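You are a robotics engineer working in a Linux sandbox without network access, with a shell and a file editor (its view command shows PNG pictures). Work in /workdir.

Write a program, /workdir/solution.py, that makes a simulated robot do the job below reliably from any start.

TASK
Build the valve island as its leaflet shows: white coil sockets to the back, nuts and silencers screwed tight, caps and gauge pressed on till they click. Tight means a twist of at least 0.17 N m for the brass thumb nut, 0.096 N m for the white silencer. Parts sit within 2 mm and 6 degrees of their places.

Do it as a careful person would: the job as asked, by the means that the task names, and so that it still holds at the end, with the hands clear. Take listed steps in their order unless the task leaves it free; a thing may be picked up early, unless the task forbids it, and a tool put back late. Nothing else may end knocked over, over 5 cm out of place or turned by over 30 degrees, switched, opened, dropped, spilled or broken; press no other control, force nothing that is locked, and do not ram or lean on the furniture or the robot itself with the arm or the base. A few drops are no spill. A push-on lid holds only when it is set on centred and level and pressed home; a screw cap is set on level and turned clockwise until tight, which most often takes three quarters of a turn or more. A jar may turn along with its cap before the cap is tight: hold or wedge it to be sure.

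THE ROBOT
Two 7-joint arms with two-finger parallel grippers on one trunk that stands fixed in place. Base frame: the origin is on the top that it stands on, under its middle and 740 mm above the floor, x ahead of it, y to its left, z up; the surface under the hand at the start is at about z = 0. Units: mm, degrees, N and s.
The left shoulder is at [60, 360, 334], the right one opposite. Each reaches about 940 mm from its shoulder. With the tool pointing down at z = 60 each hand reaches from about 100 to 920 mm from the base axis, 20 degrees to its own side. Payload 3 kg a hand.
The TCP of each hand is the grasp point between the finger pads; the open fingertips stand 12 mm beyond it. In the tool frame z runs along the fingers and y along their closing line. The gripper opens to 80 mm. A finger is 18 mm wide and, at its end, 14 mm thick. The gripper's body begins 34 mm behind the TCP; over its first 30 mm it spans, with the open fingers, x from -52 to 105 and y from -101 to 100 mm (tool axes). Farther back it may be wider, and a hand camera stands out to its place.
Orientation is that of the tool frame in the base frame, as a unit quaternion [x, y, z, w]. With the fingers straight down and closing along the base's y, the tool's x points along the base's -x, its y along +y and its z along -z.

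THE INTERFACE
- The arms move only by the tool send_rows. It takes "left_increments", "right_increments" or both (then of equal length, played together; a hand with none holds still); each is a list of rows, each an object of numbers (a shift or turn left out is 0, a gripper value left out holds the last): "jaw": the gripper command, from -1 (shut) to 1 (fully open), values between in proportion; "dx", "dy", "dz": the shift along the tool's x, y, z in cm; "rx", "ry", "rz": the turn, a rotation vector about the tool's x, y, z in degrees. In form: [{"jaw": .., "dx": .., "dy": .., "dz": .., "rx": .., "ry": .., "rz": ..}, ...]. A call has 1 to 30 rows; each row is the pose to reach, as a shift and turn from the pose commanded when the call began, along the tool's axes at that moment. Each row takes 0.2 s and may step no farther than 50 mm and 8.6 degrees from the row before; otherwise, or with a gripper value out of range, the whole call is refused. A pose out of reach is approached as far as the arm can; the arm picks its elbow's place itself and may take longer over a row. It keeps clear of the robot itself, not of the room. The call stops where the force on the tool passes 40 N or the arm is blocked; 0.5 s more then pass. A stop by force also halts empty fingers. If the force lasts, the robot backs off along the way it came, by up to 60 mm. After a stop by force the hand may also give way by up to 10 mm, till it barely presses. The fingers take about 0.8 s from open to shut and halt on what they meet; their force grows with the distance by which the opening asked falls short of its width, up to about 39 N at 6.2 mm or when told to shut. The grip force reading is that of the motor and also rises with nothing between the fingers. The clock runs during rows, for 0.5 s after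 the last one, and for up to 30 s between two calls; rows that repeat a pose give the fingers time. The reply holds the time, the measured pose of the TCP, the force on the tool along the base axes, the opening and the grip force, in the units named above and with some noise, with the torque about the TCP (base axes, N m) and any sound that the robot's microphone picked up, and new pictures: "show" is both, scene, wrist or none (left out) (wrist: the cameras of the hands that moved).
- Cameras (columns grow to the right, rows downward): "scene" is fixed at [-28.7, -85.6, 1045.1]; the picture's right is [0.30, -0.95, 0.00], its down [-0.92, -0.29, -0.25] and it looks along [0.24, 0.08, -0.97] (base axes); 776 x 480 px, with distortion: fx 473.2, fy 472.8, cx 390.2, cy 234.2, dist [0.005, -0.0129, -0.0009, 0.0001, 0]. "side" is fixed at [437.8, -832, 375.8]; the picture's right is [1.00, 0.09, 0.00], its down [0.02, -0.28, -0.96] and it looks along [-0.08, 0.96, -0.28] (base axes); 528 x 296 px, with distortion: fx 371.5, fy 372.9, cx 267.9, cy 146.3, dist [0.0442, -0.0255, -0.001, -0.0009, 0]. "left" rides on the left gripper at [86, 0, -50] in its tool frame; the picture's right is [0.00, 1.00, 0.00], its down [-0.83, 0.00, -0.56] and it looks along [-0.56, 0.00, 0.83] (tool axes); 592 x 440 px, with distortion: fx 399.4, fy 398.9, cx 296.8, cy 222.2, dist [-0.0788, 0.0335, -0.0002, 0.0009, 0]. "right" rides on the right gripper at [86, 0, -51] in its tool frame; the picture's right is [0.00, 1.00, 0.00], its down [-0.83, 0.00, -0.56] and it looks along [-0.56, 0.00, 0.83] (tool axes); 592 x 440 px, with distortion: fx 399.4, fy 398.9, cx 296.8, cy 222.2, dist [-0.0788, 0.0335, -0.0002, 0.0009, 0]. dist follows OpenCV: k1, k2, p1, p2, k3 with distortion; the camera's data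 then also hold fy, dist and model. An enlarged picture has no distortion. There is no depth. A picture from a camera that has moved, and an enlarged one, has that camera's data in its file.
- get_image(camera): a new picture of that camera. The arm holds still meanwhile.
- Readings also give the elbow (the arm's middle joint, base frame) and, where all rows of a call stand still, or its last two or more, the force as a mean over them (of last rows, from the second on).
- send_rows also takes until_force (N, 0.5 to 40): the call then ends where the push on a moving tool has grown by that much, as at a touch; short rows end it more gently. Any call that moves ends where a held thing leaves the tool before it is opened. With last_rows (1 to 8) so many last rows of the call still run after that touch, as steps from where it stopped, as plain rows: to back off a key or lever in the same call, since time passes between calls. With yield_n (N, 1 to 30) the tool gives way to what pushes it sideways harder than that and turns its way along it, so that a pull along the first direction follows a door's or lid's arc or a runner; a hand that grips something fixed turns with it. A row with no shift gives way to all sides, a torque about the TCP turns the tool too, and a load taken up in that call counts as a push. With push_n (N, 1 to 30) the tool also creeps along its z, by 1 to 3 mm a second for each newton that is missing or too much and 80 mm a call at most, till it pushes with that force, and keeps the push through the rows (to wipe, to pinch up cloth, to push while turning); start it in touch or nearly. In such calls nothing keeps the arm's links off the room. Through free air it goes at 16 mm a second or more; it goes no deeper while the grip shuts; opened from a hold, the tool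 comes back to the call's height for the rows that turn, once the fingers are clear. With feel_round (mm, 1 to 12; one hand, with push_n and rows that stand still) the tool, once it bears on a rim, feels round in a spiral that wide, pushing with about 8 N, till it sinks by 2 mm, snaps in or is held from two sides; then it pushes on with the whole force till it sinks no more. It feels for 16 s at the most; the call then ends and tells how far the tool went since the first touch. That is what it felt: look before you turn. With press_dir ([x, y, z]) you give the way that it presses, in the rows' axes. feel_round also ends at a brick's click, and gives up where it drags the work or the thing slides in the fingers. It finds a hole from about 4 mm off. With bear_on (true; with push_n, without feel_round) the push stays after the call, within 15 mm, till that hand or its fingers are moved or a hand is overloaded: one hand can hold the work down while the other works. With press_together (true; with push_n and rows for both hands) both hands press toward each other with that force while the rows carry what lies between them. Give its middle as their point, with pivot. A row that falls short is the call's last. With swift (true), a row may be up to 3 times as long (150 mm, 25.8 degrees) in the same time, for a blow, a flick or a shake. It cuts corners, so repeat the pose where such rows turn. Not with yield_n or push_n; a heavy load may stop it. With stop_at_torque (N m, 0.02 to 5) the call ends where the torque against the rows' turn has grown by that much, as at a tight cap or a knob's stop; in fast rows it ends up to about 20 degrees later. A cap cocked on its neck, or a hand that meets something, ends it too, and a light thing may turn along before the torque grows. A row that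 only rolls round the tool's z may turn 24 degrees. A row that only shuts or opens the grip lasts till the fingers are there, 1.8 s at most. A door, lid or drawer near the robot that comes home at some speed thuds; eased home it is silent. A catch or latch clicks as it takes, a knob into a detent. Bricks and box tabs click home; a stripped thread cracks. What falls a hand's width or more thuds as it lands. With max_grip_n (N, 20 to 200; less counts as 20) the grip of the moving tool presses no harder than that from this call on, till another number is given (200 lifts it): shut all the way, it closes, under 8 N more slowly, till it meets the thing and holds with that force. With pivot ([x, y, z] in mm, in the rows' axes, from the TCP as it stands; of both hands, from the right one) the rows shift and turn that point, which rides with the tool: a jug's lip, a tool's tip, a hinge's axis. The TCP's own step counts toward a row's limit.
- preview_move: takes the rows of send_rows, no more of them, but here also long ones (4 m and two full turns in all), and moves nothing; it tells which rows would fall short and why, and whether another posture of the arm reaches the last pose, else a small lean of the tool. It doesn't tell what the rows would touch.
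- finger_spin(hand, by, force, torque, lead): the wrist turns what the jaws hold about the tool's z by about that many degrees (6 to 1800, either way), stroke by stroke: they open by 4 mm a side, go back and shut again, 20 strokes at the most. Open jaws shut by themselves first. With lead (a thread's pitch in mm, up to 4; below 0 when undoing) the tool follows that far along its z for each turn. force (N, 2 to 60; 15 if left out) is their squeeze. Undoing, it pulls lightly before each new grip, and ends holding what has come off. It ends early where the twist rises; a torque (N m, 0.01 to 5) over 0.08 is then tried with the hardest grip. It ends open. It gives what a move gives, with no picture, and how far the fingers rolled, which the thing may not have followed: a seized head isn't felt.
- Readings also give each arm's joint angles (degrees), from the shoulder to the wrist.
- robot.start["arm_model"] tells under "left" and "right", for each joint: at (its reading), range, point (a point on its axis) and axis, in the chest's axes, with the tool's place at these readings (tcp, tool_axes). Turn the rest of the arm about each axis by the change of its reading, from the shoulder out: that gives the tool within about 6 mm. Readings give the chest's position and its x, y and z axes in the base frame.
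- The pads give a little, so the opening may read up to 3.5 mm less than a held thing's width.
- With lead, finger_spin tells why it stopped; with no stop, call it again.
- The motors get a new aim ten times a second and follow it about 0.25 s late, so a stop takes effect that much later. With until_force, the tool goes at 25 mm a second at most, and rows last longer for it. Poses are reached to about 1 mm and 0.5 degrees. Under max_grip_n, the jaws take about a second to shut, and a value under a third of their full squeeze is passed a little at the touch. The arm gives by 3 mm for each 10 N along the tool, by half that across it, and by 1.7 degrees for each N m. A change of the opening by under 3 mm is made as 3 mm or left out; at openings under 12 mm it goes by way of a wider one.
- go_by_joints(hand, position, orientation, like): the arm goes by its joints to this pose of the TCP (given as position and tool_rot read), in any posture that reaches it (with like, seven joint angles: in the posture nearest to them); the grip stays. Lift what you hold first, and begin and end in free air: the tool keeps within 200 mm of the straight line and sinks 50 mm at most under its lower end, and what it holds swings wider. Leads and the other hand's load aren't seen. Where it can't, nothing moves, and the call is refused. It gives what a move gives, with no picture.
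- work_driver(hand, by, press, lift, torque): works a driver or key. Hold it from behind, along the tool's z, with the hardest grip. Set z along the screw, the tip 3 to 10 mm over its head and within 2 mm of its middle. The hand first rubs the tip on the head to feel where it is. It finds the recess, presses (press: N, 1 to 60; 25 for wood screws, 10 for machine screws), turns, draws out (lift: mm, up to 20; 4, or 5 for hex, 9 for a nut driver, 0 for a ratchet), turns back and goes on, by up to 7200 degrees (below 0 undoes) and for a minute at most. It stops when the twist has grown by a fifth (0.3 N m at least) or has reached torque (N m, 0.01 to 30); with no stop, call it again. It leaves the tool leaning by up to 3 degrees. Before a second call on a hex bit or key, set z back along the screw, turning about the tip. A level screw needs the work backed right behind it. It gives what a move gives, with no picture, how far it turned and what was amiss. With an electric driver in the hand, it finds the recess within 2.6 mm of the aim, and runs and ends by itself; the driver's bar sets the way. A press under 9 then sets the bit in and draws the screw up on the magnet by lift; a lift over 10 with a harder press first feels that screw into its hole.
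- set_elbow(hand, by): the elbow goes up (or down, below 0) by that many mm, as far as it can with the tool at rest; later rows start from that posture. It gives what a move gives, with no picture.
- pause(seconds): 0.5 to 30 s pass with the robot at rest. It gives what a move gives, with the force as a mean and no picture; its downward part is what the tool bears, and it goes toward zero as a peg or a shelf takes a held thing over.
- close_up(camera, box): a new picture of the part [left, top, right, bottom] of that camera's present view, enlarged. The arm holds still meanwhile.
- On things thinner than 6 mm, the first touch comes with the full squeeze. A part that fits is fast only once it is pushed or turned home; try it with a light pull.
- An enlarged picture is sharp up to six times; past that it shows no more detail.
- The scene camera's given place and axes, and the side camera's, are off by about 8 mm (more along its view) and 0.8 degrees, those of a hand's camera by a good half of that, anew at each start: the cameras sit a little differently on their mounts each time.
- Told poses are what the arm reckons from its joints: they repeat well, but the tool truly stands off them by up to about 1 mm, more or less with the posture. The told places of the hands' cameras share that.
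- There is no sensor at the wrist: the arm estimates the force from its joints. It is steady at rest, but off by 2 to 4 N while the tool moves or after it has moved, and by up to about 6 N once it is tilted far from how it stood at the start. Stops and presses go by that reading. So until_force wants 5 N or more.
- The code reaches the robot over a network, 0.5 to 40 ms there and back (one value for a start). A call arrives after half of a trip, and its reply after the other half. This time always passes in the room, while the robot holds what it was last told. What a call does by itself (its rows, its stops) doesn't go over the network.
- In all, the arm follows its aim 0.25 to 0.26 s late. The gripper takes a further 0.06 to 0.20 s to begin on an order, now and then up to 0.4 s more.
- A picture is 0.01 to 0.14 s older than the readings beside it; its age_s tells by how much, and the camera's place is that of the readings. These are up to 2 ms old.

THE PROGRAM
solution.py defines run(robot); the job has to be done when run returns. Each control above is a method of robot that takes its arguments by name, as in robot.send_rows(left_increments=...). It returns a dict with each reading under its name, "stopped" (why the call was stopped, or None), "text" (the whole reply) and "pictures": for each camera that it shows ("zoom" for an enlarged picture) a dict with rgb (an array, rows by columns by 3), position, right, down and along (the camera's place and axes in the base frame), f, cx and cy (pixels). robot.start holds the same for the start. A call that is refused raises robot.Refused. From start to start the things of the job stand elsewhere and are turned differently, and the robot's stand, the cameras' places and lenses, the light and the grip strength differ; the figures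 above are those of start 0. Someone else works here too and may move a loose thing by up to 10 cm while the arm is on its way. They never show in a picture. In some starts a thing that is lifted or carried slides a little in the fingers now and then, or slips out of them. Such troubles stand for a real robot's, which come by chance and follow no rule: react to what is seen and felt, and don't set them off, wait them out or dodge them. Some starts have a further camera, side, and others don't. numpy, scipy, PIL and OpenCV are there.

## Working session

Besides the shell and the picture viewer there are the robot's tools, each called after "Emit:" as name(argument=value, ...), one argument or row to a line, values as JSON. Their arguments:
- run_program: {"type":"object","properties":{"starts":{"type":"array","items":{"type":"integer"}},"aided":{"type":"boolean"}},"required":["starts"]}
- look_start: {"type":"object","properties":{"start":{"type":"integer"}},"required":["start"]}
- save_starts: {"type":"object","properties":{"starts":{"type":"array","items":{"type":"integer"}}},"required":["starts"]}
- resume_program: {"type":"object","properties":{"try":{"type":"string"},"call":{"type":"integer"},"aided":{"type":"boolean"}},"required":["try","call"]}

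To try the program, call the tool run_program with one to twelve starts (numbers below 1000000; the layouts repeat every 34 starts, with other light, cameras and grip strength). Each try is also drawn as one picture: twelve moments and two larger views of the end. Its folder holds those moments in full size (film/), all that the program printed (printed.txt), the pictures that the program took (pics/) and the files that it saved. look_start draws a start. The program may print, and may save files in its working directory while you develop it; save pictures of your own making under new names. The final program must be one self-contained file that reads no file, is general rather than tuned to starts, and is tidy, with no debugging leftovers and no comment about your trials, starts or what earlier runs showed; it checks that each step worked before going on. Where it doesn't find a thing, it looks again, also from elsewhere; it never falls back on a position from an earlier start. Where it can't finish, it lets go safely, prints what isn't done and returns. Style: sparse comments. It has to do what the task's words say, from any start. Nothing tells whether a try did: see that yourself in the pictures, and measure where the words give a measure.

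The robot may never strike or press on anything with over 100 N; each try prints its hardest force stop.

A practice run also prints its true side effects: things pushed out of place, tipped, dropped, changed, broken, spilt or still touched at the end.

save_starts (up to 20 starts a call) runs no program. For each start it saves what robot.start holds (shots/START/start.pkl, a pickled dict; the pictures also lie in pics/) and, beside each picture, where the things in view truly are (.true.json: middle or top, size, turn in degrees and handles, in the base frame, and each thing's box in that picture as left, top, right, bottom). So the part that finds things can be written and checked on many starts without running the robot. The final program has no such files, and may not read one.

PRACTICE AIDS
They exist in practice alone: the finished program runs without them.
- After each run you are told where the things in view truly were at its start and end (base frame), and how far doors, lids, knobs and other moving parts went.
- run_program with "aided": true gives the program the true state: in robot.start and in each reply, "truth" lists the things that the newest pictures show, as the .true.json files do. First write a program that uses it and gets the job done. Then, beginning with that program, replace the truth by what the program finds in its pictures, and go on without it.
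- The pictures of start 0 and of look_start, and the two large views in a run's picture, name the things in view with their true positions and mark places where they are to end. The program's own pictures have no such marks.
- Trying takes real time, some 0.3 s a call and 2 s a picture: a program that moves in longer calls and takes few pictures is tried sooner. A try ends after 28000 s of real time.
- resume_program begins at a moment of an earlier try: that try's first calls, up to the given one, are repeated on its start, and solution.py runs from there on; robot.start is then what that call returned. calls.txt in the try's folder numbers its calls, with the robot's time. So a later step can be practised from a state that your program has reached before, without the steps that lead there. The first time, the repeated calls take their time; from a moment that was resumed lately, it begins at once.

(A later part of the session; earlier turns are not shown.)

```bash
cd /workdir; cat src/p9_finder.py; cat src/p7_room.py
```

```text
# ---------------------------------------------------------------- keeping track of the parts

class Finder:
    def __init__(self, survey):
        self.survey, self.room, self.rig = survey, survey.room, survey.rig
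        self.lost, self.before = [], None

    def on_bench(self, points):
        local = apply(inv(self.room.island), points)
        clear = (points[:, 0] > -110) & (local[:, 1] < WALL) & (abs(local[:, 0]) < 600)
        for x, y, radius in [(0, 0, 50)] + [(*arm.shoulder[:2], 92) for arm in self.rig.arms.values()]:
            clear &= np.hypot(np.maximum(points[:, 0] - x, 0), points[:, 1] - y) > radius
        return clear

    def missing(self, name):
        held = [load[0] for load in self.room.loads.values() if load]
        return KINDS[name].count - sum(t.name == name for t in self.room.things + held)

    def supports(self, name, fallen):
        """The levels that a part may lie on, each with the thing that gives it."""
        room = self.room
        out = [(room.table, None)]
        if name in ("seal", "bar"):
            out = [(room.table + RAILS, None)] + out * fallen
        if fallen and name != "holder":
            for support, height in (("manifold", 0), ("rack", 5), ("holder", 15)):
                out += [(t.T[2, 3] + height, t) for t in room.named(support)]
        return out

    def spot(self, views, name, fallen=False, near=None, radius=1e4):
        """What may be further parts of that name in these views, the best first."""
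        room, found = self.room, []
        known = [t for t in room.things if t.name != "strangers" and not (t.name == "rack" and name == "bar")]
        for level, support in self.supports(name, fallen):
            def where(points):
                keep = self.on_bench(points)
                if near is not None:
                    keep &= np.linalg.norm((points - near)[:, :2], axis=1) < radius
                if support:
                    keep &= support.shape.depth(apply(inv(support.T), points * (1, 1, 0) + (level - 2) * UP)) < 10
                return keep

            if KINDS[name].patches:
                found += candidates(views, name, known, level, where, fallen, max(1, self.missing(name)))
            else:
                found += find_drilled(views, name, known, level, where)
        for holder in room.named("holder") if name in IN_HOLDER else ():
            for x in (-60.3, 0, 60.3):
                there = Thing(name, holder.T @ shift(x, 0, 15) @ IN_HOLDER[name])
                found.append(self.refit(views, there, (1, 1, 0.5 if name == "silencer" else 4, 0.01, 0.01, 30)))
        found = [t for t in found if not any(overlap(t, k) for k in room.named(name))]
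        return sorted(found, key=lambda t: -t.score)

    def refit(self, views, thing, free=ON_TABLE, slack=2.0, aside=None):
        """The thing as the best of these views have it, if it is within about slack of where it was."""
        others, best = posed(self.room.others(thing, aside)), Thing(thing.name, thing.T, 0.0)
        top = thing.centre + UP * (apply(thing.T, thing.shape.corners)[:, 2].max() - thing.centre[2])
        views = best_views(views, top, others) if len(views) > 1 else views
        spins = (0, 20, 40) if thing.name == "silencer" and tilt_of(thing.T) < 30 else (0,)
        for spin in spins if views else ():
            scale = max(1.0, views[0].focal[0] / np.linalg.norm(views[0].eye - top))
            T = fit(views, thing.shape, thing.T @ turn("z", spin), others, free,
                    spreads=np.geomspace(slack * scale, 1, 5))
            best = max(best, Thing(thing.name, T, rate(views, thing.shape, T, others)), key=lambda t: t.score)
        return best

    def accept(self, thing):
        room = self.room
        room.replace([], [thing])
        if thing.name == "bar" and abs(thing.T[2, 3] - room.table - RAILS) < 1:
            back = thing.T @ turn("z", 0 if thing.T[:3, 1] @ room.island[:3, 1] > 0 else 180)
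            room.replace(room.named("rack"), [Thing("rack", back @ shift(0, -72, -RAILS))])

    def convincing(self, thing):
        return thing.score > (0.5 if "black" in KINDS[thing.name].patches else LIKELY)

    def take_stock(self):
        room, views = self.room, self.survey.views
        room.replace(room.named("leaflet"), [find_leaflet(views, room.island, (-380, -100)),
                                             find_leaflet(views, room.island, (440, 520))])
        doubts = {}
        for name in KINDS:
            for thing in self.spot(views, name):
                if self.missing(name) and not any(overlap(thing, t) for t in room.named(name)):
                    if self.convincing(thing):
                        self.accept(thing)
                    else:
                        doubts.setdefault(name, thing.centre)
        for name in KINDS:
            while self.missing(name) and self.search(name, doubts.pop(name, None), fallen=False):
                pass
        room.slots = [seal.T for seal in room.named("seal")]
        room.replace([], find_strangers(views, room.island, room.things))
        self.before = self.survey.overview(), posed(room.things)

    def close_look(self, point, earlier=()):
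        """A near view of that point, from a hand that has an easy way to it and from another side than earlier."""
        room, rig, options = self.room, self.rig, []
        for hand, yaw, slant in itertools.product(HANDS, range(0, 360, 30), (10, 30)):
            T = rig.gaze(hand, point, yaw, 240, slant)
            q, cost = room.postures(hand, T, 10)
            eye = (T @ rig.cameras[hand].mount)[:3, 3]
            if len(q) and min(room.hand_gaps(T, 80)) > 20:
                blocked = any(t.shape.hides(apply(inv(t.T), [point + 15 * UP]), apply(inv(t.T), eye))[0]
                              for t in room.things if np.linalg.norm(t.centre - point) > 10)
                again = any(unit(view.eye - point) @ unit(eye - point) > 0.8 for view in earlier)
                way = np.abs(q[0] - rig.joints(hand)).max() / 40
                options.append((cost[0] + 10 * blocked + 10 * again + way, hand, T, q[0]))
        for _, hand, T, q in sorted(options, key=lambda o: o[0])[:4]:
            try:
                return self.survey.look_from(hand, q, T)
            except Trouble:
                continue
        return None

    def changes(self):
        """Places where the scene camera shows a change since the stocktaking that no known move explains."""
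        (old, then), new, now = self.before, self.survey.overview(), posed(self.room.things)
        change = np.log(new.smooth + 8) - np.log(old.smooth + 8)
        change = np.linalg.norm(change - np.median(change, axis=(0, 1)), axis=2) > 0.3
        rows, cols = np.nonzero(cv2.morphologyEx(np.uint8(change), cv2.MORPH_OPEN, np.ones((3, 3))))
        pixels, out = np.c_[cols, rows], []
        moved = [apply(T, shape.cloud) for first, second in ((then, now), (now, then)) for shape, T in first
                 if not any(s is shape and alike(T, S, 4, 180) for s, S in second)]
        if len(pixels):
            points = new.on_level(pixels, self.room.table + 12)
            apart = cKDTree(new.project(np.vstack(moved + [[0, 0, 0]]))).query(pixels)[0]
            keep = self.on_bench(points) & (apart > 4) & ~new.hidden(points)
            points = points[keep]
            while len(points) > 5 and len(out) < 4:
                out.append(points[np.argmax(cKDTree(points).query_ball_point(points, 15, return_length=True))])
                points = points[np.linalg.norm(points - out[-1], axis=1) > 80]
        return out

    def leads(self, name, near, fallen):
        """Places where a part of that name may be: near, then where something has changed, then by wide views."""
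        spots, views = self.survey.spots, []
        wanted = np.ones(len(spots))
        if near is None:
            for view in self.survey.views:
                wanted[self.survey.visible(view, spots)] *= 0.6
        else:
            yield np.r_[near[:2], self.room.table + 15]
            wanted += 60 * np.exp(-0.5 * (np.linalg.norm(spots - near, axis=1) / 70) ** 2)
        if self.before:
            yield from self.changes()
        for _ in range(8):
            views.append(self.survey.next_view(wanted))
            hints = [t for lying in {False, fallen} for t in self.spot(views[-2:], name, lying) if t.score > 0.33]
            yield from (t.centre for t in sorted(hints, key=lambda t: -t.score)[:2])

    def inspect(self, name, point, fallen):
        """The part of that name that lies near that point; in doubt it is looked at from a second side."""
        views, radius = [], 110
        for _ in range(2):
            if (view := self.close_look(point, views)) is None:
                break
            views.append(view)
            self.refresh(view, point)
            found = self.spot(views, name, fallen, point, radius)
            if not found or found[0].score < 0.25:
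                break
            best = found[0]
            if len(views) > 1 and best.score < SURE and fallen:
                leaning = self.refit(views, best, (5, 5, 5, 10, 10, 10), 3.0)
                best = leaning if leaning.score > best.score + 0.1 else best
            if best.score > 0.68 or (len(views) > 1 and self.convincing(best)):
                return best
            point, radius = best.centre, 45
        return None

    def search(self, name, near=None, fallen=True):
        """Looks about until a further part of that name is found."""
        tried = []
        try:
            for point in self.leads(name, near, fallen):
                if all(np.linalg.norm(point - p) > 20 for p in tried):
                    tried.append(point)
                    if found := self.inspect(name, point, fallen):
                        self.accept(found)
                        return found
        except Trouble as trouble:
            print(f"Looking for the {name}: {trouble}")
        return None

    def lose(self, thing):
        self.room.replace([thing], [])
        self.lost.append(thing)

    def refresh(self, view, point, but=None):
        """Brings the loose things round that point up to date from a near view; those not there are lost."""
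        room = self.room
        for thing in room.others(but):
            if thing.loose and np.linalg.norm(thing.centre - point) < 130 \
                    and Outline(view, thing.shape, thing.T, posed(room.others(thing))).share > 0.7:
                seen = self.refit([view], thing, slack=3.0)
                if self.convincing(seen):
                    thing.T, thing.score = seen.T, seen.score
                elif seen.score < 0.15 and not thing.steady:
                    self.lose(thing)
        room.update()

    def confirm(self, view, part):
        """Makes sure from a near view that the part and its neighbours are where they are thought to be."""
        seen = self.refit([view], part, slack=3.0)
        if self.convincing(seen) or (seen.score > 0.33 and alike(seen.T, part.T, 2.5, 5)):
            part.T, part.score = seen.T, seen.score
        elif part.steady or part.attached:
            part.steady = False
        else:
            self.lose(part)
        self.refresh(view, part.centre, part)
        if self.lost:
            raise Trouble(f"the {self.lost[0].name} is not where it was")

    def find_lost(self):
        while self.lost:
            self.lost.sort(key=lambda t: t.name != "holder")
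            thing = self.lost.pop(0)
            if self.missing(thing.name) and (found := self.search(thing.name, thing.centre)):
                found.steady = np.linalg.norm(found.centre - thing.centre) < 3

    def in_hand(self, view, part, held, hold):
        """The pose of the load in the tool's axes as this view has it, and how well that is borne out."""
        shape, T, others = part.shape, view.tool @ held, posed(self.room.things)
        axes = turn("z", line_yaw(view.tool[:3, 1]))[:3, :3]
        spin = 4 if hold[1] is None and KINDS[part.name].period != ROUND else 0.3
        grip, about = pose(apply(T, hold[0]), axes), shift(*hold[0])

        def slide(pitch, angle, drop, step, blur):
            start = grip @ turn("y", pitch) @ inv(grip) @ T @ about @ turn("z", angle) @ inv(about)
            return best_slide(view, shape, start, np.arange(-drop, 7, step)[:, None] * UP, blur, others)

        def settle(start, *free):
            found = fit([view], shape, start, others, free, axes, (5, 4, 3, 2, 1.5, 1), pivot=hold[0])
            risen = max(apply(found, hold[0])[2] - grip[2, 3], 0)
            return rate([view], shape, found, others) - 0.02 * risen, found

        (score, best), margin = settle(T, 0.5, 0.3, 0.3, 0.3, 0.8, spin), 0.06
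        for pitch in (0, -7, 7, -16, 16):
            slid = settle(slide(pitch, 0, 10, 0.4, 0.5)[1], 2, 0.3, 2, 1.5, 3, max(spin, 1.5))
            if slid[0] > max(score + margin, 0.5):
                (score, best), margin = slid, 0.02
            if score > 0.7:
                break
        for others in (others, []) if score < 0.3 else ():
            starts = [slide(pitch, angle, 32, 1.0, 1.5) for pitch in (0, -12, 12, -25, 25)
                      for angle in (range(0, 360, 10) if spin > 1 else [0])]
            for _, start in sorted(starts, key=lambda s: -s[0])[:6]:
                slid = settle(start, 3, 0.3, 3, 1.5, 6, 6)
                if slid[0] > max(score + 0.05, 0.38):
                    score, best = slid
        return (inv(view.tool) @ best if score > 0.3 else held), score

    def drift(self, view, berth, load=()):
        """What takes the berth from where it is thought to be to where this view has it."""
        base = berth.base
        group = [t for t in self.room.things if t.fitted and base.name == "manifold"]
        others = posed(self.room.others(base, *group)) + list(load)
        free = (1, 1, 0.25, 0.03, 0.03, 0.25) if base.name == "manifold" else (3, 3, 0.25, 0.03, 0.03, 2)
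        T = fit([view], base.shape, base.T, others, free, spreads=(4, 3, 2, 1.5, 1), riders=posed(group))
        return T @ inv(base.T)

    def at_berth(self, view, part, berth):
        """The part that was set on the berth, as this view has it."""
        drift = self.drift(view, berth, [(part.shape, part.T)])
        home, spin = drift @ part.T, 0.01 if KINDS[part.name].period == ROUND and part.name != "silencer" else 5
        _, high = best_slide(view, part.shape, home, np.arange(0, berth.entry + 1, 0.4)[:, None] * UP, 0.5,
                             posed(self.room.others(part)))
        seen, raised = (self.refit([view], Thing(part.name, T), (0.5, 0.5, 2, 2, 2, spin), aside=part)
                        for T in (home, high))
        seen = raised if raised.score > seen.score + 0.1 else seen
        return Thing(part.name, inv(drift) @ seen.T, seen.score)


# ---------------------------------------------------------------- keeping clear

# Boxes in tool axes, as x, y and z ranges: body, back plate, camera, its bracket and the wrist.
BODY = np.array([[-23, 23, -101, 101, -58, -34], [-32, 32, -101, 101, -104, -58], [-52, -23, -25, 25, -90, -47],
                 [68, 96, -17, 17, -68, -32], [96, 105, -17, 17, -62, -40], [25, 70, -8, 8, -100, -58],
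                 [-48, 48, -48, 48, -260, -104], [-32, 32, -92, 92, -150, -104]], float)
BOX_CORNERS = np.array([[x, y, z] for x in (0, 1) for y in (2, 3) for z in (4, 5)])
WALL, WINDOW = 420.0, -730.0


def finger_boxes(opening):
    w = opening / 2
    one = np.array([[-9, 9, w, w + 14.5, -6, 12], [-10, 10, w, w + 21, -20, -6], [-11, 11, w, w + 28, -34, -20]])
    return np.vstack([one, one[:, [0, 1, 3, 2, 4, 5]] * (1, 1, -1, -1, 1, 1)])


def bounds(opening, load=None):
    """Boxes round the fingers, the rest of the hand, and a load that is given as a part and its pose there."""
    boxes = [finger_boxes(opening), BODY]
    if load:
        corners = apply(load[1], load[0].shape.corners)
        boxes.append(np.c_[corners.min(0), corners.max(0)].reshape(1, 6))
    return np.vstack(boxes)


class Room:
    """What stands on the bench, and ways for the arms to get about among it."""

    def __init__(self, rig):
        self.rig, self.things, self.island, self.table = rig, [], None, 0.0
        self.loads = dict.fromkeys(HANDS)
        self.parking, self.bases, self.slots = {}, {}, []
        self.trail, self.barred = {hand: [] for hand in HANDS}, []
        for (hand, arm), side in zip(rig.arms.items(), (1, -1)):
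            q = arm.postures(shift(320, 470 * side, 620) @ DOWN)
            self.parking[hand] = q[np.argmin(np.abs(q[:, [0, 2, 4]]).sum(1))]
            second = rig.arms[other(hand)]
            margins = ((arm.column, 15), (arm.foot, 25), (second.column, 32), (second.foot, 25), (MAST_BALLS, 8))
            self.bases[hand] = np.vstack([balls + (0, 0, 0, margin) for balls, margin in margins])
        self.update()

    def update(self):
        """To be called when things have come, gone or moved."""
        clouds = [apply(t.T, t.shape.cloud) for t in self.things]
        self.cloud = np.vstack(clouds + [np.zeros((0, 3))])
        self.tree = cKDTree(self.cloud)
        self.tall = cKDTree(self.cloud[self.cloud[:, 2] > self.table + 60])

    def named(self, name):
        return [t for t in self.things if t.name == name]

    def others(self, *things):
        return [t for t in self.things if t not in things]

    def replace(self, old, new):
        self.things = self.others(*old) + list(new)
        self.update()

    def plane_gaps(self, points):
        gap = points[..., 2] - self.table
        if self.island is not None:
            local = apply(inv(self.island), points)
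            gap = np.minimum(gap, np.minimum(WALL - local[..., 1], local[..., 0] - WINDOW))
        return gap

    def box_gaps(self, T, boxes, far=25.0):
        """Distances, up to far, from boxes in the axes of T to the things and to the table and walls."""
        corners = apply(T, boxes[:, BOX_CORNERS])
        flat = self.plane_gaps(corners).min(1)
        low, high = corners.min((0, 1)) - far, corners.max((0, 1)) + far
        near = apply(inv(T), self.cloud[((self.cloud > low) & (self.cloud < high)).all(1)])
        gaps = np.full(len(boxes), far)
        for i, box in enumerate(boxes if len(near) else ()):
            out = np.maximum(box[::2] - near, near - box[1::2])
            out = out[out.max(1) < far]
            if len(out):
                gaps[i] = min(far, (np.linalg.norm(out.clip(0), axis=1) + out.max(1).clip(None, 0)).min())
        return gaps, flat

    def hand_gaps(self, T, opening):
        """The room round the fingers, round the rest of the hand, and under the fingertips."""
        gaps, flat = self.box_gaps(T, bounds(opening))
        return gaps[:6].min(), min(gaps[6:].min(), flat[6:].min()), flat[:6].min()

    def outward(self, T):
        """The level direction from the nearest of the mast and the arms' bases to T."""
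        away = (T[:3, 3] - [0 * UP, *(arm.shoulder for arm in self.rig.arms.values())]) * (1, 1, 0)
        return unit(away[np.argmin(np.linalg.norm(away, axis=1))])

    def way_up(self, hand, q, T, boxes, least=45.0):
        """Two poses that lead from T to over the island, straight up and then, where the arm is cramped, outward;
        and the posture at the second, if there is one."""
        low = apply(T, boxes[:, BOX_CORNERS])[..., 2].min()
        start, top = shift(z=least) @ T, shift(z=max(self.table + 130 - low, least)) @ T
        best, most = (start, top, None), -np.inf
        for aside, bend in ((0, 0), (45, 0), (90, 0), (70, 70), (70, -70)):
            high = shift(*apply(turn("z", bend), aside * self.outward(T))) @ top
            way = np.linspace(start, high, 6)[1:] if aside else [high]
            if most < 15 and min(np.min(self.box_gaps(P, boxes)) for P in way) > 6:
                found = self.follow(hand, q, high)
                if found is not None and (spare := self.base_gaps(hand, found)[0]) > most:
                    best, most = (start, high, found), spare
        return best

    def base_gaps(self, hand, q):
        """By how much forearm and hand keep farther from the bases and the mast than the robot itself insists on."""
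        arm, bases = self.rig.arms[hand], self.bases[hand]
        far = arm.link_of >= 3
        return ball_gap(arm.balls(q)[:, far], arm.radii[far], bases[:, :3], bases[:, 3])

    def arm_gaps(self, hand, q, beside=None):
        """The room round the arm's links in each posture, with the other arm parked or at beside."""
        arm, second = self.rig.arms[hand], self.rig.arms[other(hand)]
        balls = arm.balls(q)
        fixed = np.vstack([np.c_[second.balls(self.parking[other(hand)] if beside is None else beside)[0],
                                 second.radii], second.foot])
        gap = np.minimum(arm.own_gap(q, balls), ball_gap(balls, arm.radii, fixed[:, :3], fixed[:, 3]) - 10)
        links = (arm.link_of >= 2) & (arm.link_of <= 5)
        room = np.minimum(self.plane_gaps(balls[:, links]),
                          self.tall.query(balls[:, links], distance_upper_bound=150)[0]) - arm.radii[links]
        return np.minimum(gap, room.min(1) - 10)

    def postures(self, hand, T, least=0.0):
        """The postures that reach T with room to spare, and the cost of each, the cheapest first."""
        arm = self.rig.arms[hand]
        q = arm.postures(T, 6.0)
        if not len(q):
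            return q, np.zeros(0)
        gap = self.arm_gaps(hand, q)
        cost = (12 * np.exp(-arm.slack(q) / 10) + 6 * np.exp(-(q[:, 3] - arm.limits[3, 0]) / 25)
                + 8 * np.exp(-gap.clip(0) / 20) + 5 * np.exp(-self.base_gaps(hand, q).clip(-30) / 18)
                + (q[:, 2] / 60) ** 2 + (q[:, 4] / 70) ** 2 + 3 * (q[:, 5] < -10))
        order = [i for i in np.argsort(cost) if gap[i] > least]
        return q[order], cost[order]

    def follow(self, hand, q, T):
        """The posture for T that is nearest to q, if there is one close by."""
        found, cost = self.postures(hand, T)
        if len(found):
            change = np.linalg.norm(found - q, axis=1)
            best = np.argmin(change + 2 * cost)
            if change[best] < 70:
                return found[best]
        return None

    def leeway(self, hand, q):
        """For each posture, by how much the room round arm, hand and load passes what a swing needs."""
        boxes = bounds(self.rig.opening(hand), self.loads[hand])
        hands = np.array([np.min(self.box_gaps(T, boxes)) for T in self.rig.arms[hand].tools(q)])
        links = self.arm_gaps(hand, q, self.rig.joints(other(hand)))
        return np.array([hands - 18, links - 8, self.base_gaps(hand, q) - 8])

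    def is_free(self, hand, postures):
        """Whether the arm can swing through these postures; near its ends the way may be as tight as they are."""
        q = np.vstack([np.linspace(a, b, int(np.abs(b - a).max() / 4) + 4) for a, b in itertools.pairwise(postures)])
        spare = self.leeway(hand, q)
        way = np.r_[0, np.linalg.norm(np.diff(self.rig.arms[hand].tools(q)[:, :3, 3], axis=0), axis=1).cumsum()]
        at_ends = np.minimum(spare[:, :1] + 0.1 * way, spare[:, -1:] + 0.1 * (way[-1] - way)) - 1
        return (spare >= np.minimum(0, at_ends)).all()

    def detours(self, hand, a, b):
        """Lists of postures to pass on the way from a to b, the shortest first."""
        arm = self.rig.arms[hand]
        yield []
        ends = [a, b]
        for lift, out in ((40, 0), (90, 0), (170, 0), (40, 60), (120, 110)):
            for i, q in enumerate((a, b)):
                T = arm.tools(q)[0]
                raised = self.follow(hand, q, shift(*out * self.outward(T) + lift * UP) @ T)
                ends[i] = ends[i] if raised is None else raised
            yield ends
        chance, back = np.random.default_rng(0), self.trail[hand][:-5:-1]
        for attempt in range(90):
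            middle = self.parking[hand] + chance.normal(0, 20, 7) * (attempt > 2)
            middle[6] = (a[6] + b[6]) / 2
            if arm.slack(middle) > 5:
                yield ([ends[0], middle, ends[1]], [middle], back[:attempt % 4 + 1] + [middle])[attempt % 3]

    def route(self, hand, q):
        """The stops on a free way to the posture q, with none of the hops that have failed."""
        start = self.rig.joints(hand)
        for via in self.detours(hand, start, q):
            legs = [(a, b) for a, b in itertools.pairwise([start, *via, q]) if np.abs(b - a).max() > 0.5]
            stops = [p for a, b in legs for p in
                     np.linspace(a, b, int(np.abs((b - a) * (1, 1, 1, 1, 0.6, 0.8, 0.3)).max() / 50) + 2)[1:]]
            hops = [np.r_[hop] for hop in itertools.pairwise([start, *stops])]
            if all(np.abs(hop - old).max() > 8 for hop in hops for side, old in self.barred if side == hand) \
                    and self.is_free(hand, [start, *via, q]):
                return stops
        raise Trouble("there is no free way for the arm")

    def hop(self, hand, T, q):
        """One stretch of a way; False if the robot declines it."""
        rig, start = self.rig, self.rig.joints(hand)
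        self.barred.append((hand, np.r_[start, q]))
        try:
            reply = rig.swing(hand, T, q)
        except Trouble:
            if not (alike(T, rig.tool(hand), 130, 45) and rig.can_glide(hand, T)):
                return False
            reply = rig.glide(hand, T, step=30)
        self.trail[hand].append(start)
        if reply["stopped"] or np.linalg.norm((rig.tool(hand) - T)[:3, 3]) > 8:
            raise Trouble("the arm was stopped on its way")
        self.barred.pop()
        return True

    def travel(self, hand, q, T=None):
        """Swings the arm through free air to the posture q, which has the tool at T."""
        for _ in range(5):
            stops = self.route(hand, q)
            if all(self.hop(hand, T if T is not None and stop is stops[-1] else self.rig.arms[hand].tools(stop)[0], stop)
                   for stop in stops):
                return
        raise Trouble("the robot declines all ways for the arm")

    def allows(self, hand, T):
        """Whether the robot itself counts this pose as clear of its body."""
        self.park(other(hand))
        fault = self.rig.preview(hand, [untwist(inv(self.rig.tool(hand)) @ T)])
        return not fault or "another posture" in fault

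    def reach(self, hand, T):
        """Brings the tool to T, with the other arm parked."""
        q, cost = self.postures(hand, T)
        if not len(q):
            raise Trouble("out of reach")
        self.park(other(hand))
        self.travel(hand, q[np.argmin(cost + np.linalg.norm(q - self.rig.joints(hand), axis=1) / 60)], T)

    def park(self, hand, within=12):
        if np.abs(self.rig.joints(hand) - self.parking[hand]).max() > within:
            self.travel(hand, self.parking[hand])
```

```bash
cd /workdir; cat src/p6_rig.py src/p8_survey.py src/p3_parts.py
```

```text
# ---------------------------------------------------------------- the robot

ROW_KEYS = ("dx", "dy", "dz", "rx", "ry", "rz")


def as_rows(hand, moves):
    return {hand + "_increments": [dict(zip(ROW_KEYS, (m * (0.1, 0.1, 0.1, 1, 1, 1)).tolist())) for m in moves]}


class Rig:
    """The robot's readings, and its moves in terms of base-frame poses."""

    def __init__(self, robot):
        self.robot, self.state = robot, dict(robot.start)
        chest = pose(self.state["chest position"], np.array(self.state["chest axes"]).T)
        self.arms = {h: Arm(self.state["arm_model"][h], chest) for h in HANDS}
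        self.cameras = {h: Camera(self.arms[h]) for h in HANDS}
        self.lenses = {h: View(self.state["pictures"][h], self.cameras[h]) for h in HANDS}
        self.pairs = {h: [(self.told(h), self.lenses[h].told)] for h in HANDS}
        for hand in HANDS:
            self.learn_mount(hand)
        self.sounds = []

    def call(self, control, **arguments):
        try:
            reply = getattr(self.robot, control)(**arguments)
        except self.robot.Refused as refusal:
            raise Trouble(f"{control} was refused: {refusal}")
        self.state.update(reply)
        if reply.get("heard"):
            self.sounds.append(str(reply["heard"]))
        return reply

    def told(self, hand):
        return pose(self.state[hand + "_position"], Rotation.from_quat(self.state[hand + "_tool_rot"]).as_matrix())

    def tool(self, hand):
        return self.arms[hand].bias(self.joints(hand)) @ self.told(hand)

    def learn_mount(self, hand):
        pairs, camera = self.pairs[hand], self.cameras[hand]
        first = inv(pairs[0][0]) @ pairs[0][1]

        def misses(x):
            return np.r_[0.1 * x[6:], np.ravel([untwist(inv(shift(*x[6:]) @ tool @ first @ twist(x)) @ eye)
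                                                for tool, eye in pairs])]

        x = least_squares(misses, np.zeros(9)).x
        camera.mount, camera.offset = first @ twist(x), x[6:]

    def joints(self, hand):
        return np.array(self.state[hand + "_joint angles"], float)

    def opening(self, hand):
        return float(self.state[hand + "_opening"])

    def moves(self, hand, goals, step, spin=8.0):
        """Shifts and turns in the tool's axes, one for each row, that lead in straight lines through the goals."""
        back, last, out = inv(self.tool(hand)), np.zeros(6), []
        for goal in goals:
            move = untwist(back @ goal)
            change = move - last
            count = int(np.ceil(max(np.linalg.norm(change[:3]) / step, np.linalg.norm(change[3:]) / spin, 0.1)))
            out += [last + change * (k + 1) / count for k in range(count)]
            last = move
        return out if len(out) <= 30 else self.moves(hand, goals, 1.2 * step, min(1.2 * spin, 24.0))

    def preview(self, hand, moves):
        """Why these moves would fall short, if they would."""
        text = self.call("preview_move", **as_rows(hand, moves))["text"]
        return text.partition("would fall short")[2]

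    def can_glide(self, hand, *goals):
        """Whether the arm gets through the goals; before the last two rows it may swerve a little."""
        moves = self.moves(hand, goals, 20)
        fault = self.preview(hand, moves)
        short = re.search(r"(\d+) \(.*?short by ([\d.]+) mm and ([\d.]+)", fault)
        return not fault or bool(short) and int(short[1]) < len(moves) - 1 and float(short[2]) + float(short[3]) < 12

    def glide(self, hand, *goals, step=20.0, **options):
        return self.call("send_rows", **as_rows(hand, self.moves(hand, goals, step)), **options)

    def back_off(self, hand, *goals, step=20.0):
        """The same away from a touch, whose force can stop the first row."""
        if "in row 1 " in (self.glide(hand, *goals, step=step)["stopped"] or ""):
            self.glide(hand, *goals, step=step)

    def jaws(self, hand, width):
        self.call("send_rows", **{hand + "_increments": [{"jaw": float(np.clip(width / 40 - 1, -1, 1))}]})

    def swing(self, hand, T, q):
        T = inv(self.arms[hand].bias(q)) @ T
        return self.call("go_by_joints", hand=hand, position=T[:3, 3].tolist(), like=q.tolist(),
                         orientation=Rotation.from_matrix(T[:3, :3]).as_quat().tolist())

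    def bulk(self, joints, hand=None):
        """The robot as one posed shape, without the wrist of that hand."""
        balls = [MAST_BALLS]
        for side, arm in self.arms.items():
            links = np.c_[arm.balls(joints[side])[0], arm.radii]
            balls += [links[arm.link_of < 5] if side == hand else links, arm.foot]
        balls = np.vstack(balls)
        return Balls(balls[:, :3], balls[:, 3]), np.eye(4)

    def screens(self, hand, T, opening, joints):
        """What of the robot can block this hand's camera."""
        fingers = [(SHAPES["finger"], T @ turn("z", a) @ shift(y=opening / 2)) for a in (0, 180)]
        return [self.bulk(joints, hand)] + fingers

    def look(self, hand):
        picture = self.call("get_image", camera=hand)["pictures"][hand]
        joints = {h: self.joints(h) for h in HANDS}
        screens = self.screens(hand, self.tool(hand), self.opening(hand), joints)
        view = View(picture, self.cameras[hand], joints[hand], screens)
        self.pairs[hand].append((self.told(hand), view.told))
        return view

    def gaze(self, hand, target, yaw, distance, slant):
        """The tool pose from which the camera sees target at that distance, slant degrees off the vertical."""
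        R = turn("z", yaw) @ DOWN @ turn("y", 34 - slant)
        camera = R @ self.cameras[hand].mount
        return shift(*(target - distance * camera[:3, 2] - camera[:3, 3])) @ R


# ---------------------------------------------------------------- looking about

def calibrate(sightings, island):
    """The island's pose, the hand cameras' true mounts and the joint errors, from views of the manifold."""
    cameras, data = list(dict.fromkeys(view.camera for view, _ in sightings)), []
    for view, T in sightings:
        view.locate(view.told)
        o = Outline(view, SHAPES["manifold"], T, (), 3.0)
        offset, merit = o.peaks(1.0)
        good = (merit > 0.55) & (abs(offset) < 1.0) & (o.own[:, 2] > -0.1)
        weight = np.sqrt(o.weight[good] / o.weight[good].sum()) * np.linalg.norm(view.eye - T[:3, 3]) / view.focal[0]
        data.append((view, o.own[good], o.normal[good], (o.uv + offset[:, None] * o.normal)[good], weight))
    prior = np.r_[[30, 30, 1, 0.05, 0.05, 5], np.tile([6, 6, 10] + [0.6] * 3 + [0.07] * 7 + [0.7] * 3, len(cameras))]

    def misses(x):
        for camera, own in zip(cameras, x[6:].reshape(-1, 16)):
            camera.fix, camera.arm.errors = twist(own[:6]), own[6:]
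        T, out = island @ twist(x[:6]), []
        for view, own, normal, seen, weight in data:
            view.locate()
            out.append(weight * ((view.project(apply(T, own)) - seen) * normal).sum(1))
        return out

    x = least_squares(lambda x: np.concatenate([0.06 * x / prior, *misses(x)]), np.zeros(len(prior))).x
    return island @ twist(x[:6]), [np.linalg.norm(miss) for miss in misses(x)]


def sight_manifold(view):
    """The manifold's pose as this view has it; the port pattern alone leaves station, row and scale open."""
    spots = []
    for rise in (0, -10, 10, -20, 20, -30, 30):
        spots.append(spot_manifold(view, DECK + rise))
        score, G = max(spots, key=lambda s: s[0])
        if score > 0.62:
            break
    if score < 0.4:
        return None
    shape, ray, found = SHAPES["manifold"], view.eye - G[:3, 3], []
    spreads = max(1.0, view.focal[0] / np.linalg.norm(ray)) * np.array([3, 2, 1.5, 1, 0.7])
    for u, rise, v in itertools.product((0, -34, 34), (0, -8, 8), (0, -9, 9)):
        T = shift(*(rise * ray / ray[2])) @ G @ shift(u, v)
        T = fit([view], shape, T, free=(9, 9, 9, 1, 1, 5), spreads=spreads)
        found.append((Outline(view, shape, T).agreement(), T))
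        if found[-1][0] > 0.8:
            break
    agreement, T = max(found, key=lambda f: f[0])
    return T if agreement > 0.45 else None


class Survey:
    """Finds the island, learns the hand cameras on it, and finds the things round it."""

    def __init__(self, room):
        self.room, self.rig = room, room.rig
        self.views, self.sightings, self.outlooks, self.scene_spot = [], [], None, None

    def set_island(self, T):
        room = self.room
        room.island, room.table = T, T[2, 3] - DECK
        for thing in room.things:
            if thing.name in ("manifold", "fittings"):
                thing.T = T
        room.update()

    def locate_island(self):
        room, rig = self.room, self.rig
        scene = View(rig.state["pictures"]["scene"], Camera())
        T = sight_manifold(scene)
        if T is not None:
            self.scene_spot = scene.on_level(scene.project(T[:3, 3]), DECK)[0]
        for hand, y in (("left", 300), ("right", -100), ("left", 100), ("left", 520), ("right", -350)):
            if T is None:
                room.reach(hand, rig.gaze(hand, np.array([280, y, 0.0]), 0, 480, 0))
                T = sight_manifold(rig.look(hand))
        if T is None:
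            raise Trouble("the manifold was not found")
        T = shift(*T[:2, 3], DECK) @ turn("z", yaw_of(T))
        # Until the leaflets are found, the whole back of the bench counts as taken up by them.
        room.things = [Thing("manifold", T), Thing("fittings", T)]
        room.things += [Thing("leaflet", T @ shift(u, 150, -DECK)) for u in (-220, 200, 620)]
        self.set_island(T)

    def learn_camera(self, hand):
        room, rig = self.room, self.rig

        def posture(yaw, distance, slant):
            T = rig.gaze(hand, room.island[:3, 3], yaw, distance, slant)
            q, cost = room.postures(hand, T, 10)
            if len(q) and cost[0] < 9 and min(room.hand_gaps(T, 80)) > 20:
                return q[0, 6], T
            return None

        shots = []
        for distance, slant, picks in ((200, 34, (0, 0.5, 1)), (250, 0, (0.25, 0.75)), (230, 50, (0.5,))):
            options = [p for yaw in range(0, 360, 15) if (p := posture(yaw, distance, slant))]
            options.sort(key=lambda p: p[0])
            shots += [options[round(f * (len(options) - 1))] for f in picks if options]
        for _, T in sorted(shots, key=lambda p: p[0]):
            try:
                room.reach(hand, T)
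            except Trouble:
                continue
            self.add(rig.look(hand))
        if sum(view.camera is rig.cameras[hand] for view, _ in self.sightings) < 3:
            raise Trouble(f"the {hand} camera could not be set up on the manifold")

    def add(self, view):
        self.views.append(view)
        if view.inside(view.project(self.room.island[:3, 3]), 30) and (T := sight_manifold(view)) is not None:
            self.sightings.append((view, T))

    def settle_cameras(self):
        for hand in HANDS:
            self.rig.learn_mount(hand)
        middle = np.median([T[:3, 3] for _, T in self.sightings], axis=0)
        sightings = [(view, T) for view, T in self.sightings if np.linalg.norm(T[:3, 3] - middle) < 45]
        while True:
            if min(sum(view.camera is c for view, _ in sightings) for c in self.rig.cameras.values()) < 3:
                raise Trouble("the views of the manifold do not agree")
            T, misses = calibrate(sightings, self.room.island)
            if max(misses) < 1.0:
                break
            sightings.pop(np.argmax(misses))
        self.set_island(T)
        for view in self.views:
            view.locate()
        mat = apply(T, [[u, v, -DECK] for u in range(-380, 380, 10) for v in range(-100, 160, 10)])
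        for camera in self.rig.cameras.values():
            seen = []
            for view in self.views:
                if view.camera is camera:
                    uv = view.project(mat)
                    seen += list(view.sample(view.smooth, uv)[self.visible(view, mat)])
                    view.cache.clear()
            camera.mat = np.log(np.median(seen, axis=0) + 8)

    def visible(self, view, points):
        seen = view.inside(view.project(points), 22)
        seen[seen] = ~view.hidden(points[seen], posed(t for t in self.room.things if t.name == "manifold"))
        return seen

    def plan_outlooks(self):
        """Poses from which a hand's camera overlooks a part of the bench, and the spots that each shows."""
        room, rig = self.room, self.rig
        spots = apply(room.island, [[u, v, 15 - DECK] for u in range(-600, 561, 20) for v in range(-340, 341, 20)])
        local = apply(inv(room.island), spots)
        self.spots = spots[(spots[:, 0] > -60) & ((local[:, 1] < 230) | (abs(abs(local[:, 0]) - 330) < 130))]
        self.outlooks = []
        for hand in HANDS:
            for u in (-430, -220, 0, 220, 400):
                for v, yaw in [(v, yaw) for v in (-190, -40, 120) for yaw in range(0, 360, 45)]:
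                    T = rig.gaze(hand, apply(room.island, (u, v, -DECK)), yaw, 440, 5)
                    q, cost = room.postures(hand, T, 15)
                    if len(q) and cost[0] < 7 and min(room.hand_gaps(T, 80)) > 24:
                        view = copy.copy(rig.lenses[hand])
                        view.locate(T @ rig.cameras[hand].mount)
                        view.screens = rig.screens(hand, T, 80, {**room.parking, hand: q[0]})
                        self.outlooks.append((hand, T, q[0], self.visible(view, self.spots)))

    def next_view(self, wanted, hands=HANDS):
        """Takes the picture that shows most of the wanted spots, and wants these less from then on."""
        rig = self.rig
        gains = [(wanted @ shown) * (hand in hands) * (1 - np.abs(q - rig.joints(hand)).max() / 1500)
                 for hand, _, q, shown in self.outlooks]
        for i in np.argsort(gains)[::-1][:6]:
            hand, T, q, shown = self.outlooks[i]
            try:
                view = self.look_from(hand, q, T)
            except Trouble:
                continue
            wanted[shown] *= 0.2
            return view
        raise Trouble("no place to look from")

    def look_from(self, hand, q, T):
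        self.room.park(other(hand))
        self.room.travel(hand, q, T)
        if self.rig.opening(hand) < 75:
            self.rig.jaws(hand, 80)
        return self.rig.look(hand)

    def overview(self):
        """The scene camera's picture with both arms parked, roughly set right on the manifold."""
        for hand in HANDS:
            self.room.park(hand, 1)
        picture = self.rig.call("get_image", camera="scene")["pictures"]["scene"]
        view = View(picture, Camera(), screens=[self.rig.bulk(self.room.parking)])
        if self.scene_spot is not None:
            view.locate(shift(*(self.room.island[:3, 3] - self.scene_spot)[:2]) @ view.frame)
        return view

    def explore(self):
        self.locate_island()
        self.plan_outlooks()
        wanted = np.ones(len(self.spots))
        for hand, side in zip(HANDS, (1, -1)):
            self.learn_camera(hand)
            mine = wanted * (side * self.spots[:, 1] > -60)
            for _ in range(5):
                if max(mine @ shown for h, _, _, shown in self.outlooks if h == hand) < 60:
                    break
                self.add(self.next_view(mine, [hand]))
                wanted[self.visible(self.views[-1], self.spots)] *= 0.2
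        self.settle_cameras()


# ---------------------------------------------------------------- the kit

TONES = [None, "hole", "black", "white", "orange", "red", "green", "blue", "brass", "yellow"]

# The island's frame has x to the right, y to the back and its origin on the manifold's top.
STATIONS = (-51.0, -17.0, 17.0, 51.0)
STUDS = ((-88.0, -15.0), (88.0, -15.0))
EXHAUSTS = ((128.0, -23.0), (128.0, 23.0))
GAUGE_PORT = (-128.0, 0.0)
PORTS = [(u, v) for u in STATIONS for v in (-9.0, 0.0, 9.0)]
DECK, RAILS, STEM_BACK = 28.0, 14.0, 13.0
IN_HOLDER = {"silencer": shift(), "gauge": shift(z=-10)}


def through(diameter, height, at=(0, 0)):
    return [hole(diameter, height, at), hole(diameter, 0, at, -1)]


def valve(colour):
    return Shape([prism(oblong(21.5, 52), 0, 32.3, colour), rod(9, 32.3, 69, at=(0, STEM_BACK), tip=1.5)],
                 rounding=1.0)


SHAPES = {
    "manifold": Shape([prism(oblong(300, 80, 1.5), -DECK, 0)]
                      + [rod(4, 0, 12, at=(u, v), tip=1.2) for u in STATIONS for v in (-19, 19)]
                      + [rod(6, 0, 55.5, at=p, tip=1) for p in STUDS],
                      [hole(6, 0, p) for p in PORTS] + [hole(10.4, 0, p) for p in EXHAUSTS]
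                      + [hole(8.4, 0, GAUGE_PORT)], 4.0),
    "holder": Shape([prism(oblong(171, 40, 1.5), 0, 15)], [hole(9.6, 15, (x, 0)) for x in (-60.3, 0, 60.3)], 4.0),
    "fittings": Shape([prism(oblong(120, 12), -22, -6, at=(0, -46))]
                      + [prism(oblong(20, 116), -DECK, -21, at=(u, 0)) for u in (-110, 110)], (), 3.0),
    "rack": Shape([prism(oblong(208, 126), 0, 5, at=(0, 27)), prism(oblong(186, 30), 5, 13)], (), 4.0),
    "leaflet": Shape([Solid([(oblong(420, 195) + (0, 97.5), 0), (oblong(420, 4) + (0, 150.5), 257)])], (), 8.0),
    "finger": Shape([prism(oblong(18, 16), -8, 11, at=(0, 7)),
                     Solid([(oblong(18, 16) + (0, 7), -8), (oblong(22, 29) + (0, 14), -34)])]),
    "seal": Shape([prism(oblong(22, 52, 2), 0, 5, "orange")],
                  [h for v in (-19, -9, 0, 9, 19) for h in through(4.8 if abs(v) > 9 else 5.7, 5, (0, v))]),
    "blue valve": valve("blue"),
    "red valve": valve("red"),
    "green valve": valve("green"),
    "block": Shape([prism(oblong(22, 52), 0, 32, "black")], [hole(4.8, 0, (0, v), -1) for v in (-19, 19)],
                   rounding=2.0),
    "bar": Shape([prism(oblong(198, 16, 2), 0, 8)], through(7, 8, (-88, 0)) + through(7, 8, (88, 0)), 3.0),
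    "nut": Shape([rod(14, 0, 5, "brass"), rod(24.5, 5, 15, "brass")], through(6.2, 15)),
    "coil": Shape([prism(oblong(21.5, 23.5, 2.5), 0, 28.3, "black"),
                   prism(oblong(16.5, 9, 1.2), 7.8, 22.7, "white", (0, 16.25))], through(9.6, 28.3), rounding=0.3),
    "cap": Shape([rod(18, 0, 14, "yellow", tip=1.5)], [hole(9, 0, facing=-1)], rounding=1.5),
    "silencer": Shape([rod(9.3, -7.7, 0, "brass", foot=1.5), prism(ring(21, 6), 0, 7, "brass"),
                       rod(18.2, 7, 32, "white", tip=1.5)]),
    "gauge": Shape([rod(8, 0, 10.5, "brass", foot=1), rod(13.8, 10.5, 17, "brass"),
                    rod(40, 17, 36, "black", foot=1, tip=1), rod(35.5, 36, 36.4, "white")], faint="black"),
}

FLIP = turn("y", 180)
SIDES = [turn("y", 90), turn("y", -90)]
ENDS = [turn("x", 90), turn("x", -90)]
ROUND = 1


class Kind:
    """What the parts of one name have in common: how many there are, the tones and patch sizes that give
    them away, the turn about their axis after which they are the same, and the ways they can have fallen."""

    def __init__(self, count, patches, period, fallen):
        self.count, self.patches, self.period, self.fallen = count, patches, period, fallen


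KINDS = {
    "seal": Kind(4, {"orange": 26}, 180, []),
    "bar": Kind(1, {}, 180, []),
    "holder": Kind(1, {}, 180, []),
    "blue valve": Kind(1, {"blue": 30}, 360, SIDES + ENDS),
    "red valve": Kind(1, {"red": 30}, 360, SIDES + ENDS),
    "green valve": Kind(1, {"green": 30}, 360, SIDES + ENDS),
    "cap": Kind(3, {"yellow": 18}, ROUND, [FLIP, turn("y", 90)]),
    "nut": Kind(2, {"brass": 24}, ROUND, [FLIP, turn("y", 90)]),
    "silencer": Kind(2, {"brass": 10, "white": 18}, ROUND, [turn("y", 90) @ turn("z", 30), FLIP]),
    "gauge": Kind(1, {"white": 34, "black": 30}, ROUND, [FLIP, turn("y", 90), turn("y", 47)]),
    "coil": Kind(3, {"black": 20}, 360, [FLIP] + SIDES + ENDS),
    "block": Kind(1, {"black": 28}, 180, [FLIP, SIDES[0], ENDS[0]]),
}


class Thing:
    def __init__(self, name, T, score=1.0, shape=None):
        self.name, self.T, self.score = name, T, score
        self.shape = shape or SHAPES[name]
        self.fitted = self.steady = self.attached = False
        self.doubts = 0

    @property
    def centre(self):
        return apply(self.T, self.shape.middle)

    @property
    def loose(self):
        return self.name in KINDS and not (self.fitted or self.attached)


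def posed(things):
    return [(t.shape, t.T) for t in things]


def resting(shape, T, level):
    """T, raised or lowered until the shape just touches that level."""
    return shift(z=level - apply(T, shape.corners)[:, 2].min()) @ T
```

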